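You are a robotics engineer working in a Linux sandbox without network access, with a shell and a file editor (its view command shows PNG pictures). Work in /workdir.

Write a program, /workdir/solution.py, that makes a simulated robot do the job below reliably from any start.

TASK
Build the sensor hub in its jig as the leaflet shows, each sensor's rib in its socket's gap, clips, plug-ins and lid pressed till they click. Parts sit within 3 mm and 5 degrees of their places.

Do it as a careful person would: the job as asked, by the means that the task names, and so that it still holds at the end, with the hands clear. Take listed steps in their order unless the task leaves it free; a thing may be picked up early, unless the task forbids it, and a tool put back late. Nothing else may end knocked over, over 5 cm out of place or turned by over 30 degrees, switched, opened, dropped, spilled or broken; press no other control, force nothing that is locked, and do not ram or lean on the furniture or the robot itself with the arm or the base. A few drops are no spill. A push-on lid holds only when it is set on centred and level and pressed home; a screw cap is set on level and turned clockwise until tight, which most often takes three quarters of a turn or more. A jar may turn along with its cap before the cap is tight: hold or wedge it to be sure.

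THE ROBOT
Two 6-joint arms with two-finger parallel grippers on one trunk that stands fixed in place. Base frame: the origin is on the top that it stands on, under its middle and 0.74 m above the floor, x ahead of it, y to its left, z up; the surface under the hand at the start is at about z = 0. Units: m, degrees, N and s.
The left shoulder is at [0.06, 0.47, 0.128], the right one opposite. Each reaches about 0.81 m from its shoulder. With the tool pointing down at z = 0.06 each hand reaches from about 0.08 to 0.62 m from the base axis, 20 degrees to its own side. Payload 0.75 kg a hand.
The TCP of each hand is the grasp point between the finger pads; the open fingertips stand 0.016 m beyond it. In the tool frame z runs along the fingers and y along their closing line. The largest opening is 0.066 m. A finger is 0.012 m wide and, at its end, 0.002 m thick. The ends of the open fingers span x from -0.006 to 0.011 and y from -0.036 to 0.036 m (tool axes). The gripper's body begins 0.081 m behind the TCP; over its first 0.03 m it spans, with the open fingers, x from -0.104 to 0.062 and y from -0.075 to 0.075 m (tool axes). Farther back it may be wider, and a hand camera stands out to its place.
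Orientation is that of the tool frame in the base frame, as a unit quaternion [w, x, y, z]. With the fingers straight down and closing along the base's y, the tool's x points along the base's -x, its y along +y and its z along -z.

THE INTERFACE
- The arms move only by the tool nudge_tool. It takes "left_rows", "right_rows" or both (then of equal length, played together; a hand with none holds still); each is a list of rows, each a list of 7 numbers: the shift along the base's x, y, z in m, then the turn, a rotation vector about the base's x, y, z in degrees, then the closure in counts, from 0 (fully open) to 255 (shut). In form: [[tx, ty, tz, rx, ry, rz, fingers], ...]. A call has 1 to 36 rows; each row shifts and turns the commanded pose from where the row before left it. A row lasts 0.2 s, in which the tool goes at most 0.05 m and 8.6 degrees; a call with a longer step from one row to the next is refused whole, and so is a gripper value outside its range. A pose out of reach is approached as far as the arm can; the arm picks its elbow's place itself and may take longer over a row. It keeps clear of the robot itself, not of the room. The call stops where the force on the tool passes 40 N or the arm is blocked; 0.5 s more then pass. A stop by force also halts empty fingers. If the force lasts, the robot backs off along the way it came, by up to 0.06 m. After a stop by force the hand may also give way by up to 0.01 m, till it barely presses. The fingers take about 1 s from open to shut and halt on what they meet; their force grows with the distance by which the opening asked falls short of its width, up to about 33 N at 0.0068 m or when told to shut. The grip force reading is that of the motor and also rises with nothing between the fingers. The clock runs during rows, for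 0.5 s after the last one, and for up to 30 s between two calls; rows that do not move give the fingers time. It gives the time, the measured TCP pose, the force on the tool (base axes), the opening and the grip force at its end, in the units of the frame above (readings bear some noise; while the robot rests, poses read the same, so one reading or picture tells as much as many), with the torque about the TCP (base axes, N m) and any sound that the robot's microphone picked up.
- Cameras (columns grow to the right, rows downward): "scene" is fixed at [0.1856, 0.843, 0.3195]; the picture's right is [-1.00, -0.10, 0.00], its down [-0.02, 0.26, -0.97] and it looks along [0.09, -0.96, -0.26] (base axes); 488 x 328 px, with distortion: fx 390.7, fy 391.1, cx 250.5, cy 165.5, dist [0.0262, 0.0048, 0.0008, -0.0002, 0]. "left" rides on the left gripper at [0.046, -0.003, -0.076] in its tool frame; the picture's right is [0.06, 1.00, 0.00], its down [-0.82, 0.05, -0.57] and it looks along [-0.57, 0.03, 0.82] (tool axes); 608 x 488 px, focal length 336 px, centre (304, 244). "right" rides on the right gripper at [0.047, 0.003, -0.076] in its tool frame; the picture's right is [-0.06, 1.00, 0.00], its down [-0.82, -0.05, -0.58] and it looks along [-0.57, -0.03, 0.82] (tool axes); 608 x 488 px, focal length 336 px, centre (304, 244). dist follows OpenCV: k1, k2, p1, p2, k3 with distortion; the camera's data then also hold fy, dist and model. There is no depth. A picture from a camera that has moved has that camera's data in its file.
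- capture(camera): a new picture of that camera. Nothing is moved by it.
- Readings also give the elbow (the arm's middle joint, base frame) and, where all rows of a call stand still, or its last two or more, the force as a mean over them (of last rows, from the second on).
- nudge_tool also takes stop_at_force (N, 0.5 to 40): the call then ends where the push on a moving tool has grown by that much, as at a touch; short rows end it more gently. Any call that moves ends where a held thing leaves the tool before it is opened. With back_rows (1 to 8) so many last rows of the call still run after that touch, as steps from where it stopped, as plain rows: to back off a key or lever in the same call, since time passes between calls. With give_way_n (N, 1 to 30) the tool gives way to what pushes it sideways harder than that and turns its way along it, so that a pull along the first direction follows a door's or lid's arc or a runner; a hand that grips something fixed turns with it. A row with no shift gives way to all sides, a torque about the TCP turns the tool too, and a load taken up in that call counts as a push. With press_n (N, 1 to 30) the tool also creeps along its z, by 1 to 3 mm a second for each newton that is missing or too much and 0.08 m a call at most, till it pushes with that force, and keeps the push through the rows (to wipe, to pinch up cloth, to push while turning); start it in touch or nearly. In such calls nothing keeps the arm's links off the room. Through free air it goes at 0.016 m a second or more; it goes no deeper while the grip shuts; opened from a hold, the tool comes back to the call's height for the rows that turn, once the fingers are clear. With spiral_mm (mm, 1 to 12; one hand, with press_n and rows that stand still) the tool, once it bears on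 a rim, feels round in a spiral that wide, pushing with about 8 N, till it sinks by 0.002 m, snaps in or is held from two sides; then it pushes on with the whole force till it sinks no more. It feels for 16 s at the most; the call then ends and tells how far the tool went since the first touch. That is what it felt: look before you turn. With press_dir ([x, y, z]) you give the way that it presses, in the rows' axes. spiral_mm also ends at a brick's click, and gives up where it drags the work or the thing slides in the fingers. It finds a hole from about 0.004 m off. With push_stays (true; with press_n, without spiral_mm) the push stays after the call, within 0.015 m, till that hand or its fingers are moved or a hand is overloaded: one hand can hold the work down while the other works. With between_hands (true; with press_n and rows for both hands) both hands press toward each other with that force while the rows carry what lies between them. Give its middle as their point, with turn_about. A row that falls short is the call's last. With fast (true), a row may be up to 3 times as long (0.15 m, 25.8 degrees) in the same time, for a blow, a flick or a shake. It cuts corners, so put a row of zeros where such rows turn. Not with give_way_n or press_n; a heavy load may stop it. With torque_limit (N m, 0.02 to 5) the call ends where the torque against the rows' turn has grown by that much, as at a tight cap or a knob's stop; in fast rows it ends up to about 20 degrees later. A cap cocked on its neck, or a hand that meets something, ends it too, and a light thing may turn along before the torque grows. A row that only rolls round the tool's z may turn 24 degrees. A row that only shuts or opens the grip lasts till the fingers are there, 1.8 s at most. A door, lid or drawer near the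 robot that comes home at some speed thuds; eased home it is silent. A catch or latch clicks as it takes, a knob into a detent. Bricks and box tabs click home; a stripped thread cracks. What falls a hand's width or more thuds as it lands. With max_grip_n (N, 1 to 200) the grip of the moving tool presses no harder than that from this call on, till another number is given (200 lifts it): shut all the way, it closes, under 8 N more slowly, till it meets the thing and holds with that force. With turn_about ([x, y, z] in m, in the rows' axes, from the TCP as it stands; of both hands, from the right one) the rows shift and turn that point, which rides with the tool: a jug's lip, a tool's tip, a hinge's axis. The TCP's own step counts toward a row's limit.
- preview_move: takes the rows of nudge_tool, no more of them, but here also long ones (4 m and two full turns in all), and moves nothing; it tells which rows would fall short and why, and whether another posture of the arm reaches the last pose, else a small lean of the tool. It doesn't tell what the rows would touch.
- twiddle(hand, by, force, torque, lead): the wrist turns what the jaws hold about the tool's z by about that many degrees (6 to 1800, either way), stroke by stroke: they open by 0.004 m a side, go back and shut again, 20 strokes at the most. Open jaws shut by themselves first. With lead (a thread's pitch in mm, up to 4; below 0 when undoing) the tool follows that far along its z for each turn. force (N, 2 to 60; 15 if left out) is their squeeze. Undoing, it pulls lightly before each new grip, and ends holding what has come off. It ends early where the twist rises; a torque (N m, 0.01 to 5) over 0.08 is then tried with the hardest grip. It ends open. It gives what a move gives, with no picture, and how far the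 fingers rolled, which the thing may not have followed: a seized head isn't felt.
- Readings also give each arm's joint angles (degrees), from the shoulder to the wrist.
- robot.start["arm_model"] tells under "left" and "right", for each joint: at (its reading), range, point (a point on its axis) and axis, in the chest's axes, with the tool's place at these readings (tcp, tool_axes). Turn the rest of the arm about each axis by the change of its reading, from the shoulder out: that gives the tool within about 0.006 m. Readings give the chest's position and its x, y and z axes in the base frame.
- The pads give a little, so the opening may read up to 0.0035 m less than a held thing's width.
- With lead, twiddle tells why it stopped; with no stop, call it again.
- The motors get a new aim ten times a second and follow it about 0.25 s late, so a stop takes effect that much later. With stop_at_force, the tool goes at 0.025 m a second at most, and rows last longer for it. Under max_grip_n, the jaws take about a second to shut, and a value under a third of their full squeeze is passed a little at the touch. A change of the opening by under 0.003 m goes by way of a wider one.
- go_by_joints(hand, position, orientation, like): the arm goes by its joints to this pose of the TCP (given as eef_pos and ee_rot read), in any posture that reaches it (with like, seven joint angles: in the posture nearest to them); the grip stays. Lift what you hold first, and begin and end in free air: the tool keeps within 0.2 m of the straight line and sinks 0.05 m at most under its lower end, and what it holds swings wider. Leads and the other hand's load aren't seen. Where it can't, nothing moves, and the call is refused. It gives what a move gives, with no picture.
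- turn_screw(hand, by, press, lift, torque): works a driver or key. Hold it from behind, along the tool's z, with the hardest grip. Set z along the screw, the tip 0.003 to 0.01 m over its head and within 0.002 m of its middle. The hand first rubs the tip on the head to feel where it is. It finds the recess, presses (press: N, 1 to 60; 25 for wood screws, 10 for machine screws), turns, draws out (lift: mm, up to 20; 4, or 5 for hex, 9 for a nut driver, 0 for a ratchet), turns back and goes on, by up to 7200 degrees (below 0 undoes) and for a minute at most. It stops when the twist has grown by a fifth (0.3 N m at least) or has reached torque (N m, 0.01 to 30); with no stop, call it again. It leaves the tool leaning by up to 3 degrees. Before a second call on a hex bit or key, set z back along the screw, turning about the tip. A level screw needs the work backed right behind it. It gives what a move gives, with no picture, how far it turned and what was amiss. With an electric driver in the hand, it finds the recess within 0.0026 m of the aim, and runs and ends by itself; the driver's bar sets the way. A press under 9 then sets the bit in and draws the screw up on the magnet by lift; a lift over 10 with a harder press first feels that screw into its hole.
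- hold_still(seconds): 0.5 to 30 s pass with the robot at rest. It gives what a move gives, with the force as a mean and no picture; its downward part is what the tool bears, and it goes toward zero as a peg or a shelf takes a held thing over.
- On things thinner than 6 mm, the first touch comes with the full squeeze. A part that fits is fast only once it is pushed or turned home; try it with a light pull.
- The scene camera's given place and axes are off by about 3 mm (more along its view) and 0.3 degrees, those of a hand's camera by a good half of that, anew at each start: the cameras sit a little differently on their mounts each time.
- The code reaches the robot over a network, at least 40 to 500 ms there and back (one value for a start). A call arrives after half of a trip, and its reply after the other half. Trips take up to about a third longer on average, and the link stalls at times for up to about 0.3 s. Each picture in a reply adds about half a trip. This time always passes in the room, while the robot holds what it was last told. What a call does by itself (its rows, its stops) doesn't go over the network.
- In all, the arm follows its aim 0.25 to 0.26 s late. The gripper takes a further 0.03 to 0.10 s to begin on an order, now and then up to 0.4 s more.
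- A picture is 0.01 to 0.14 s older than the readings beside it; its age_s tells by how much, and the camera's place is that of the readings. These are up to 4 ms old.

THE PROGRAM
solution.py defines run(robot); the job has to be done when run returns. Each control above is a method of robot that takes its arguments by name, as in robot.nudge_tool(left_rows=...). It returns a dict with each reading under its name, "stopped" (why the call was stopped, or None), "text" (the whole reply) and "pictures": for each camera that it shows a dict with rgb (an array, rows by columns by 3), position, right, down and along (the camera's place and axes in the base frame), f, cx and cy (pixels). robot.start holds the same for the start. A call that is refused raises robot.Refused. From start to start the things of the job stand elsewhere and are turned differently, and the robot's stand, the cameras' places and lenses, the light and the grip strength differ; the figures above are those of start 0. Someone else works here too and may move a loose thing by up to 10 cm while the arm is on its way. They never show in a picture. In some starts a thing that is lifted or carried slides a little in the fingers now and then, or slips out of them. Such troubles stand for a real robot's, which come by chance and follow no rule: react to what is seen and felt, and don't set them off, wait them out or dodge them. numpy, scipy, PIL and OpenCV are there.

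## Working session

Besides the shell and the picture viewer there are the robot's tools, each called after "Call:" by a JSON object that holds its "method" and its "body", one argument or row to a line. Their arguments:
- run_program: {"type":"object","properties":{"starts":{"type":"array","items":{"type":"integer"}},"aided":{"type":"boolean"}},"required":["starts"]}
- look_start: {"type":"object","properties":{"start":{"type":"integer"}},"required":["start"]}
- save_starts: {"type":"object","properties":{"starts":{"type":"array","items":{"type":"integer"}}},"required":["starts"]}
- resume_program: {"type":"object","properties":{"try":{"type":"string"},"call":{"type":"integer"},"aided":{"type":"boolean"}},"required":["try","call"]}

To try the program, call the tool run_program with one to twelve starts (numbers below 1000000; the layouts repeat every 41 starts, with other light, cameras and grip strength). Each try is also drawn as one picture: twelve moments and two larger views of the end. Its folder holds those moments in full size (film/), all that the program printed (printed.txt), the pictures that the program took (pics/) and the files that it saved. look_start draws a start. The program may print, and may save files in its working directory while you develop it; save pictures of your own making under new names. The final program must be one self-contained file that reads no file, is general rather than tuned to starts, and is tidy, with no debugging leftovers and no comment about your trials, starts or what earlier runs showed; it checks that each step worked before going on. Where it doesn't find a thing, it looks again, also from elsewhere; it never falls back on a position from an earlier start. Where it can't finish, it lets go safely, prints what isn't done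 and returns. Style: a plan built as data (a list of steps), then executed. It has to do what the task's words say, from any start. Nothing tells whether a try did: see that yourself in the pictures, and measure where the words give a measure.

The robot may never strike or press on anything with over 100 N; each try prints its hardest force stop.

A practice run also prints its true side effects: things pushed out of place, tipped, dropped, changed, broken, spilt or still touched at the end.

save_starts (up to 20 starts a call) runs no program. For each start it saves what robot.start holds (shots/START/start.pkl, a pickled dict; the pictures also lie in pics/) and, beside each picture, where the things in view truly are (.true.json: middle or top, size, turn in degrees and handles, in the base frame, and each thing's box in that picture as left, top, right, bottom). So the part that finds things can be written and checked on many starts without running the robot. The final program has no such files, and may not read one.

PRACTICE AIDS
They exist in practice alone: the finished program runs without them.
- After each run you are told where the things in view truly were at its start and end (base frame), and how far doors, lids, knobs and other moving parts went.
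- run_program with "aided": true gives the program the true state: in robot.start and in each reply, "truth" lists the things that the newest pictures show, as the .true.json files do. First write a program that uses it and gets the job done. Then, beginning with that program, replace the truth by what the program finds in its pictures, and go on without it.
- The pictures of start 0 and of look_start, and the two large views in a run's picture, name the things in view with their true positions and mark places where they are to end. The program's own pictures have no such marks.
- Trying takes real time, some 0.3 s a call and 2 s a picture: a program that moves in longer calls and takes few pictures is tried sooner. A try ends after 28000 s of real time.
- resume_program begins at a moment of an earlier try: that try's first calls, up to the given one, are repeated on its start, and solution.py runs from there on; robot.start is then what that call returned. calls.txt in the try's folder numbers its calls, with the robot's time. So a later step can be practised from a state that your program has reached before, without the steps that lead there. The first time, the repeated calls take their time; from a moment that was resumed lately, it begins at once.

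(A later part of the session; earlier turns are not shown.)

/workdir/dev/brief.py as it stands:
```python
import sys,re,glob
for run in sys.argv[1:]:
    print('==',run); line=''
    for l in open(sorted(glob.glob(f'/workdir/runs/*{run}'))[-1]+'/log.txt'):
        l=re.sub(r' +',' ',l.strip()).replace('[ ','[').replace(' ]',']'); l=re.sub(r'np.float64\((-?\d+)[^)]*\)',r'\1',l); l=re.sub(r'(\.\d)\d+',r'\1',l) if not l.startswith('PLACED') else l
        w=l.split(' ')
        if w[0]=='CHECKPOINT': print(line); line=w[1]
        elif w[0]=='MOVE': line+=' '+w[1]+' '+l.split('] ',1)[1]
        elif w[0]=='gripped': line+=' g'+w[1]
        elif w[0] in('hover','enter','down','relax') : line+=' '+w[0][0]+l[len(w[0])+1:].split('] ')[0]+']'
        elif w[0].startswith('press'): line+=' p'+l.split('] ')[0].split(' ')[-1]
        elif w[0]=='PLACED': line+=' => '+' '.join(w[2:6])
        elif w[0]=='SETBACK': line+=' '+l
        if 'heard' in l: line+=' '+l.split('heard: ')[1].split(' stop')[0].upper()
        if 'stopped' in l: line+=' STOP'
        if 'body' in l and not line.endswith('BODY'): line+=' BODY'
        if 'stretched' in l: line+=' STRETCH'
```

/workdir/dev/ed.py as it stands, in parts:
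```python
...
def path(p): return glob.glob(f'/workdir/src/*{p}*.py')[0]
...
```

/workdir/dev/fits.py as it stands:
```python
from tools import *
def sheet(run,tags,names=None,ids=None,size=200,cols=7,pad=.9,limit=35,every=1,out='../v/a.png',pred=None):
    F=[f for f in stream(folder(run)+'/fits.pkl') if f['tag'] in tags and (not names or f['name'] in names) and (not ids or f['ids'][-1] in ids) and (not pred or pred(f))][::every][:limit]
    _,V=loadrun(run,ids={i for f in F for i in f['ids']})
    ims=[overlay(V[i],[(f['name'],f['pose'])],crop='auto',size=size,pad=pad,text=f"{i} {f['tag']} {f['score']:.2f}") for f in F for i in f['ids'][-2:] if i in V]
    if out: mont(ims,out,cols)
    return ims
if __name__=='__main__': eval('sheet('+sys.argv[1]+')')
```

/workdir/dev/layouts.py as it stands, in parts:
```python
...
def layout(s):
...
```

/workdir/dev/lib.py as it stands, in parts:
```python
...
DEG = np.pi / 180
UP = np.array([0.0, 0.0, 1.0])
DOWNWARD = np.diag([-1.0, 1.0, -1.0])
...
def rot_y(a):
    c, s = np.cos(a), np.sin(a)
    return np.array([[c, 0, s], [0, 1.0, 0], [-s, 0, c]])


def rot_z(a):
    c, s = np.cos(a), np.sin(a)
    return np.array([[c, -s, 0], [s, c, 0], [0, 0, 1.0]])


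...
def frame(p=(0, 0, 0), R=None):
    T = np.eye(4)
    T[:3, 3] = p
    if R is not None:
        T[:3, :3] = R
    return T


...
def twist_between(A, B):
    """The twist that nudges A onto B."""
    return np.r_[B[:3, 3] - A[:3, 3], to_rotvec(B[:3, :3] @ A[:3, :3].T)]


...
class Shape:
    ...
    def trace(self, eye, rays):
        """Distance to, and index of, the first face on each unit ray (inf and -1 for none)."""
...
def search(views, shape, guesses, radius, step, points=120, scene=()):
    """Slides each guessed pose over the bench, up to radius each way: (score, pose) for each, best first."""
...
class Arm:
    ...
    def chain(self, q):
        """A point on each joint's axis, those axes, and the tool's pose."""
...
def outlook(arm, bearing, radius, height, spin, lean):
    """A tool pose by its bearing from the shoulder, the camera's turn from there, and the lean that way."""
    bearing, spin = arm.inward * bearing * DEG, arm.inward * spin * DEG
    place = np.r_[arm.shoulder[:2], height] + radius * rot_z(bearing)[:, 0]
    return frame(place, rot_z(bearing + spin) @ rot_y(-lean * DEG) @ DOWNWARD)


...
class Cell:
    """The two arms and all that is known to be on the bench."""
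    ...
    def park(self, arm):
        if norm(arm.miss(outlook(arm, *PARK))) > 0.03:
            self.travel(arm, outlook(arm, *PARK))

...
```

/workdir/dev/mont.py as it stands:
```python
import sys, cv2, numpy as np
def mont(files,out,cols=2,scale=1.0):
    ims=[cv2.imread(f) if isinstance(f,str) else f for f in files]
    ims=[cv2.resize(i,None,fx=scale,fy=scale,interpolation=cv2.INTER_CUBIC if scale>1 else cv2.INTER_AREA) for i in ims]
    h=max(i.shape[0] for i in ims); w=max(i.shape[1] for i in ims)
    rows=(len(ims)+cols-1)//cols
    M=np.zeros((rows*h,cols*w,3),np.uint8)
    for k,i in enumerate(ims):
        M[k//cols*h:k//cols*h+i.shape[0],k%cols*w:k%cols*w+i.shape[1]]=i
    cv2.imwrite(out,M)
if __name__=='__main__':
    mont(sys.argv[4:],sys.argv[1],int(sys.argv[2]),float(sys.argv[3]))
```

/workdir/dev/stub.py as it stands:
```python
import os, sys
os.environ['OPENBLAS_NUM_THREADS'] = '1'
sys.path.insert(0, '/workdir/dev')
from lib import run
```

```bash
cd /workdir && for s in 35 38; do grep -B12 -A3 "pop" runs/010_start$s/log.txt | grep "^    c" | grep -v view | cut -c5-100 | sed 's/stops so.*//' | sed -n 1,15p; done; grep -B3 -A3 "snap, pop\|c760 \|c761 " runs/010_start35/log.txt | cut -c1-110; cat runs/010_start*/log.txt | grep "  held" | awk '{gsub(/[][]/," "); if ($2>.45 && ($4*$4+$5*$5+$6*$6>1.5)) print}'
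```

```text
c294 t563.7 r518 l 3 [276.4   2.8  55.2] F [-0.1  0.2  2.2] o 11.5 32.8 
c295 t565.3 r520 l 5 [277.4   2.9  46.7] F [-0.8  0.5  4.9] o 11.5 33.3 
c296 t567.0 r522 l 5 [276.8   3.1  45.2] F [ 2.2 -3.9 13.8] o 11.5 33  heard: snap
c297 t568.6 r525 l 5 [276.9   3.2  45.2] F [ 2.  -3.6 19.8] o 11.5 33.1 
c298 t570.2 r528 l 5 [276.8   3.3  45. ] F [ 3.5 -6.1 25. ] o 11.5 33.2 
c299 t571.8 r531 l 5 [276.7   3.5  44.8] F [ 2.3 -4.9 29.5] o 11.5 32.5 
c300 t573.5 r534 l 5 [276.7   3.5  45.2] F [0.3 1.4 5.3] o 11.5 33.3  heard: pop
c395 t704.1 r637 l 3 [ 279.1 -103.5   53.5] F [  6.3 -12.8   0. ] o 11.5 33 
c396 t705.3 r637 l 3 [ 276.7 -101.9   57.8] F [  5.5 -12.6   0.5] o 11.5 33.2 
c397 t706.5 r639 l 3 [ 276.5 -102.8   53.2] F [ 0.8 -2.4  3.7] o 11.5 33 
c398 t708.1 r641 l 5 [ 278.3 -104.7   53.1] F [-4.2  7.9  5.3] o 11.5 32.8 
c399 t709.8 r644 l 5 [ 278.3 -104.6   52.9] F [-0.6  1.3 14.1] o 11.5 32.7 
c400 t711.4 r646 l 5 [ 278.3 -104.5   52.6] F [ 0.7 -3.5 21.5] o 11.5 32.7 
c401 t713.0 r649 l 5 [ 279.6 -100.3   42.5] F [ 0.2  0.9 20.5] o 11.5 33.3  heard: snap, pop
c402 t714.7 r652 l 5 [279.4 -99.5  40.7] F [-1.3  1.3 24.9] o 11.5 32.7 
c306 t569.8 r528 l 3 [333.2  59.   52.7] F [ 5.  -7.9  0.3] o 11.6 21.3 
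c307 t571.5 r529 l 5 [332.9  58.6  46.9] F [ 1.7 -2.1 12.1] o 12 20.7 
c308 t573.1 r532 l 5 [333.1  58.1  45.8] F [ 1.9 -3.6 14.6] o 11.6 21.1  heard: snap
c309 t574.6 r534 l 5 [333.2  58.1  45.3] F [-0.5 -1.3 19.7] o 12 20.9 
c310 t576.2 r537 l 5 [333.1  58.4  44.2] F [ 1.9 -1.9 27.6] o 11.6 21.2 
c311 t577.9 r540 l 5 [333.1  58.5  44. ] F [-0.2 -0.5 32. ] o 11.6 21.1 
c312 t579.5 r543 l 5 [333.2  58.5  44.6] F [0.4 0.2 3.9] o 11.6 21.1  heard: pop
c351 t627.4 r583 l 3 [259.5 -43.6  56.3] F [ 1.9 -1.5  2.7] o 12 21.3 
c352 t629.0 r585 l 5 [261.2 -44.8  48.8] F [ 1.5 -1.5  3.7] o 12 20.8 
c353 t630.6 r587 l 5 [261.3 -45.4  47.5] F [ 2.9 -7.4 11.3] o 12 21.3  heard: snap
c354 t632.2 r589 l 5 [261.3 -45.1  44.8] F [ 0.7 -3.9 16.4] o 11.6 20.7 
c355 t633.8 r592 l 5 [261.3 -45.1  44.5] F [ 1.6 -4.5 25.5] o 11.6 20.7 
c356 t635.4 r595 l 5 [261.2 -44.9  44.3] F [  3.7 -11.2  33.7] o 11.6 21.3 
c357 t637.0 r598 l 5 [261.4 -44.7  44.9] F [0.  0.6 1.2] o 11.6 20.8  heard: pop
c390 t685.4 r633 r 3 [332.5 -48.2  63.1] F [-3.6 -6.8 -0.6] o 12 21 
  press6 [-0.34 -1.98  7.08] [-0.78 -0.26  0.03]
    c400 t711.4 r646 l 5 [ 278.3 -104.5   52.6] F [ 0.7 -3.5 21.5] o 11.5 32.7 
  press12 [-0.32 -1.82  6.79] [-0.59 -0.28 -0.03]
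    c401 t713.0 r649 l 5 [ 279.6 -100.3   42.5] F [ 0.2  0.9 20.5] o 11.5 33.3  heard: snap, pop
  press18 [ 1.01  2.9  -3.44] [ 0.9  -0.2   0.14]
    c402 t714.7 r652 l 5 [279.4 -99.5  40.7] F [-1.3  1.3 24.9] o 11.5 32.7 
  press24 [ 0.73  3.86 -5.22] [ 1.37 -0.21  0.05]
--
  relax [1.58 1.71 0.84] [ 1.18 -0.66  0.08]
    c759 view 127 [-1.2 -0.8  0.1]
  held 0.777 662 [ 0.72  0.38 -0.08 -0.45  0.83  0.11]
    c760 t1230.2 r1179 r 2 [244.5 -46.3  78.7] F [1.1 2.  2.7] o 37.3 0  heard: pop stops so far: 1, the harde
    c761 t1231.7 r1180 r 4 [244.1 -46.9 104.7] F [ 0.6  0.5 -3.6] o 37.4 0  heard: snap stops so far: 1, the h
    c762 t1233.1 r1181 r 2 [244.3 -46.8 105.5] F [ 0.2  1.5 -1.7] o 61.4 0.1  stops so far: 1, the hardest at 
    c763 view 128 [-1.  -0.8  0.6]
  anchor 0.998 34 [-0.29  0.    0.06 -0.07  0.   -0.15]
  held 0.495 60  1.62 0.11 0.   0.04 1.29 0.01 
  held 0.709 118  -1.59  0.19  0.16 -0.63 -1.31  0.19 
  held 0.757 64  -1.23  0.25 -0.02  1.28 -2.13  0.09 
  held 0.604 112  -1.72  0.04 -0.09  0.26 -3.7   0.59 
  held 0.761 1490  -1.54 -0.01 -0.85 -0.04  0.24 -0.26 
  held 0.626 41  -1.32 -0.05  0.04  0.16 -0.85 -0.03 
  held 0.816 38  -1.26  0.03 -0.12 -0.18 -0.96  0.01 
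  held 0.647 143  -1.29  0.19 -0.08 -0.73 -1.48  0.6  
  held 0.762 664  -1.39 -0.19  0.21  0.22 -0.48 -0.32 
  held 0.624 4  -1.6   0.11 -0.03  0.01  0.13 -0.   
  held 0.808 40  -1.56  0.08  0.06  0.17 -4.19  0.03 
  held 0.622 25  -2.21  0.12 -0.08  0.06  0.54  0.01 
  held 0.701 91  -2.58 -0.14 -0.24 -0.09 -1.83 -0.29 
  held 0.765 223  -1.56 -0.08 -0.05  0.29 -0.77  0.06 
  held 0.652 158  -1.43  0.12 -0.16  0.68 -2.88 -0.7  
  held 0.572 134   1.35  0.06 -0.02  0.48  0.72  0.16 
  held 0.802 677   1.42  0.09 -0.79 -0.15  1.62  0.08 
```

```bash
cd /workdir
cat > solution.py <<'E'
import sys; sys.path.insert(0,'/workdir/dev')
from lib import *
import pickle, devlog, re
def run(robot):
    c=Cell(robot); arm=c.arms[0]; c.park(c.arms[1]); c.park(arm)
    def probe(Ts):
        rows=[]; last=arm.chain(arm.aim)[2]
        for T in Ts:
            s=twist_between(last,T); rows.append(np.r_[s[:3],s[3:]/DEG,200].tolist()); last=T
        t=robot.preview_move(left_rows=rows)['text']; m=re.search(r'\(row (\d): (.*?); short by ([\d.]+)',t)
        return (int(m[1]),m[2][-12:],float(m[3])) if m else (0,'',0)
    for b in (0,55,110):
      for z in (.018,.08,.2):
        out=[]
        for lean in (-40,-20,0,20,45):
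            for spin in (0,90,160):
                R=rot_z(-b*DEG)@rot_y(-lean*DEG)@rot_z(spin*DEG)@DOWNWARD; P=lambda r:frame(np.r_[arm.shoulder[:2],z]+r*rot_z(-b*DEG)[:,0],R)
                k,w,d=probe([outlook(arm,b,.3,.15,0,0),P(.42 if lean>0 else .25),P(.02)]); out.append(f'{20+d*1e3:.0f}'+('' if k==3 and 'body' in w else f'({k}{w[-5:]})'))
            out.append('|')
        trace('PROBE',b,z,*out)
    for a in (0,45,90):
        out=[]
        for lean in (-40,0,40):
            for spin in (0,90,-90):
                R=rot_z(a*DEG)@rot_y(lean*DEG)@rot_z((spin-90-a)*DEG)@DOWNWARD; P=lambda r:frame(.018*UP+r*rot_z(a*DEG)[:,0],R)
                k,w,d=probe([outlook(arm,70,.4,.15,0,0),P(.25),P(.0)]); out.append(f'{d*1e3:.0f}'+('' if k==3 and 'body' in w else f'({k}{w[-5:]})'))
        trace('PROBE mast',a,*out)
E
```

```text
(no output)
```

Call:
{"method": "run_program", "body": {
  "starts": [9]
}}

```text
start 9: the program ran to its end; ended at 27 s after 164 calls; force stops 0; side effects: none; picture: runs/013_start9/film.png
truly, at the start (base frame, m): hub board middle [0.411, 0.046, 0.012], turned -110.0 degrees; white spacer middle [0.3, 0.296, 0.011], turned -6.0 degrees; white spacer middle [0.078, 0.255, 0.007], turned -137.0 degrees; yellow board clip middle [0.362, 0.228, 0.007], turned -122.0 degrees; flex sensor middle [0.234, -0.246, 0.022], turned 5.0 degrees; flex sensor middle [0.019, -0.259, 0.018], turned -80.0 degrees; flex sensor middle [0.053, -0.181, 0.018], turned -79.0 degrees; blue relay middle [0.228, -0.213, 0.016], turned -10.0 degrees; blue relay middle [0.432, -0.113, 0.012], turned -105.0 degrees; red fuse middle [0.397, -0.204, 0.002], turned -151.0 degrees; hub lid middle [0.396, -0.377, 0.033], turned -90.0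 degrees; spacer tray middle [0.24, 0.215, 0.005], turned -90.0 degrees; hub base middle [0.245, -0.05, 0.023], turned -90.0 degrees; plug-in tray middle [0.24, -0.315, 0.005], turned -90.0 degrees; hub leaflet middle [0.595, -0.084, 0.133], turned -91.0 degrees
truly, at the end (base frame, m): hub board middle [0.411, 0.046, 0.012], turned -110.0 degrees; white spacer middle [0.3, 0.296, 0.011], turned -6.0 degrees; white spacer middle [0.078, 0.255, 0.007], turned -137.0 degrees; yellow board clip middle [0.362, 0.228, 0.007], turned -122.0 degrees; flex sensor middle [0.219, -0.492, 0.018], turned 138.0 degrees; flex sensor middle [0.234, -0.246, 0.022], turned 5.0 degrees; flex sensor middle [0.019, -0.259, 0.018], turned -80.0 degrees; flex sensor middle [0.053, -0.181, 0.018], turned -79.0 degrees; blue relay middle [0.228, -0.213, 0.016], turned -10.0 degrees; blue relay middle [0.432, -0.113, 0.012], turned -105.0 degrees; green terminal block middle [0.254, -0.397, 0.014], turned -102.0 degrees; red fuse middle [0.397, -0.204, 0.002], turned -151.0 degrees; hub lid middle [0.396, -0.377, 0.033], turned -90.0 degrees; plug-in tray middle [0.24, -0.315, 0.005], turned -90.0 degrees; spacer tray middle [0.24, 0.215, 0.005], turned -90.0 degrees
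```

```bash
cd /workdir && grep PROBE runs/013_start9/log.txt; python3 - <<'E'
import sys; sys.path.insert(0,'dev')
from layouts import *
o=[];f=[]
for s in range(41):
    for t in layout(s):
        if 'tray' in t['name'] or 'leaf' in t['name']: continue
        c=np.array(t['centre']); r=np.hypot(c[0]-.06,abs(c[1])-.47); o.append((round(r*1e3),s,t['name'].split()[-1],round(c[0]*1e3),round(c[1]*1e3)))
o.sort(); print(o[:12]); print(o[-12:])
E
```

```text
PROBE 0 0.018 116 148 128 | 120 155 133 | 138 171 153 | 197 216 247 | 212 371(3lder)) 383(3lder)) |
PROBE 0 0.08 129 106 132 | 126 149 131 | 124 153 131 | 125 165 161 | 317(3sture) 220 268 |
PROBE 0 0.2 20(0) 20(0) 20(0) | 20(0) 20(0) 20(0) | 20(0) 20(0) 20(0) | 20(0) 69(3sture) 20(0) | 27(3lder)) 144(3sture) 24(3lder)) |
PROBE 55 0.018 121 151 111 | 122 156 118 | 139 175 152 | 205 220 249 | 219 386(3lder)) 398(3lder)) |
PROBE 55 0.08 133 107 119 | 128 153 116 | 124 156 118 | 128 167 160 | 170 221 268 |
PROBE 55 0.2 20(0) 20(0) 20(0) | 20(0) 20(0) 20(0) | 20(0) 20(0) 20(0) | 20(0) 20(0) 68(3lder)) | 28(3lder)) 142(3sture) 20(0) |
PROBE 110 0.018 116 152 125 | 116 156 129 | 133 176 151 | 203 218 249 | 219 397(3lder)) 364(3lder)) |
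PROBE 110 0.08 128 103 132 | 123 155 129 | 120 158 131 | 125 172 158 | 171 227 271 |
PROBE 110 0.2 20(0) 20(0) 20(0) | 20(0) 20(0) 20(0) | 20(0) 20(0) 20(0) | 41(2 body) 72(3sture) 20(0) | 28(3lder)) 146(3sture) 20(0) |
PROBE mast 0 174 155 217 106 82 118 94 52 48
PROBE mast 45 157 158 155 94 97 96 79 87 80
PROBE mast 90 215 174 173 132 105 105 47 34(2sture) 14(2 body)
[(120, 3, 'block', 41, -352), (123, 2, 'sensor', 171, -418), (123, 28, 'clip', 104, 355), (125, 23, 'relay', 135, -370), (135, 7, 'sensor', 124, -351), (135, 8, 'relay', 161, -380), (135, 35, 'clip', 125, 352), (136, 34, 'sensor', 126, -351), (140, 37, 'clip', 118, 343), (140, 39, 'spacer', 141, 356), (141, 15, 'block', 140, -354), (146, 25, 'block', 149, -354)]
[(615, 3, 'relay', 481, -22), (616, 31, 'spacer', 464, 5), (618, 0, 'relay', 484, -21), (619, 38, 'sensor', 467, -4), (625, 22, 'clip', 576, 117), (625, 40, 'spacer', 498, 24), (628, 2, 'relay', 487, -9), (634, 25, 'fuse', 533, -48), (635, 16, 'spacer', 531, -44), (641, 28, 'spacer', 504, 7), (642, 39, 'relay', 499, 2), (664, 0, 'sensor', 646, -157)]
```

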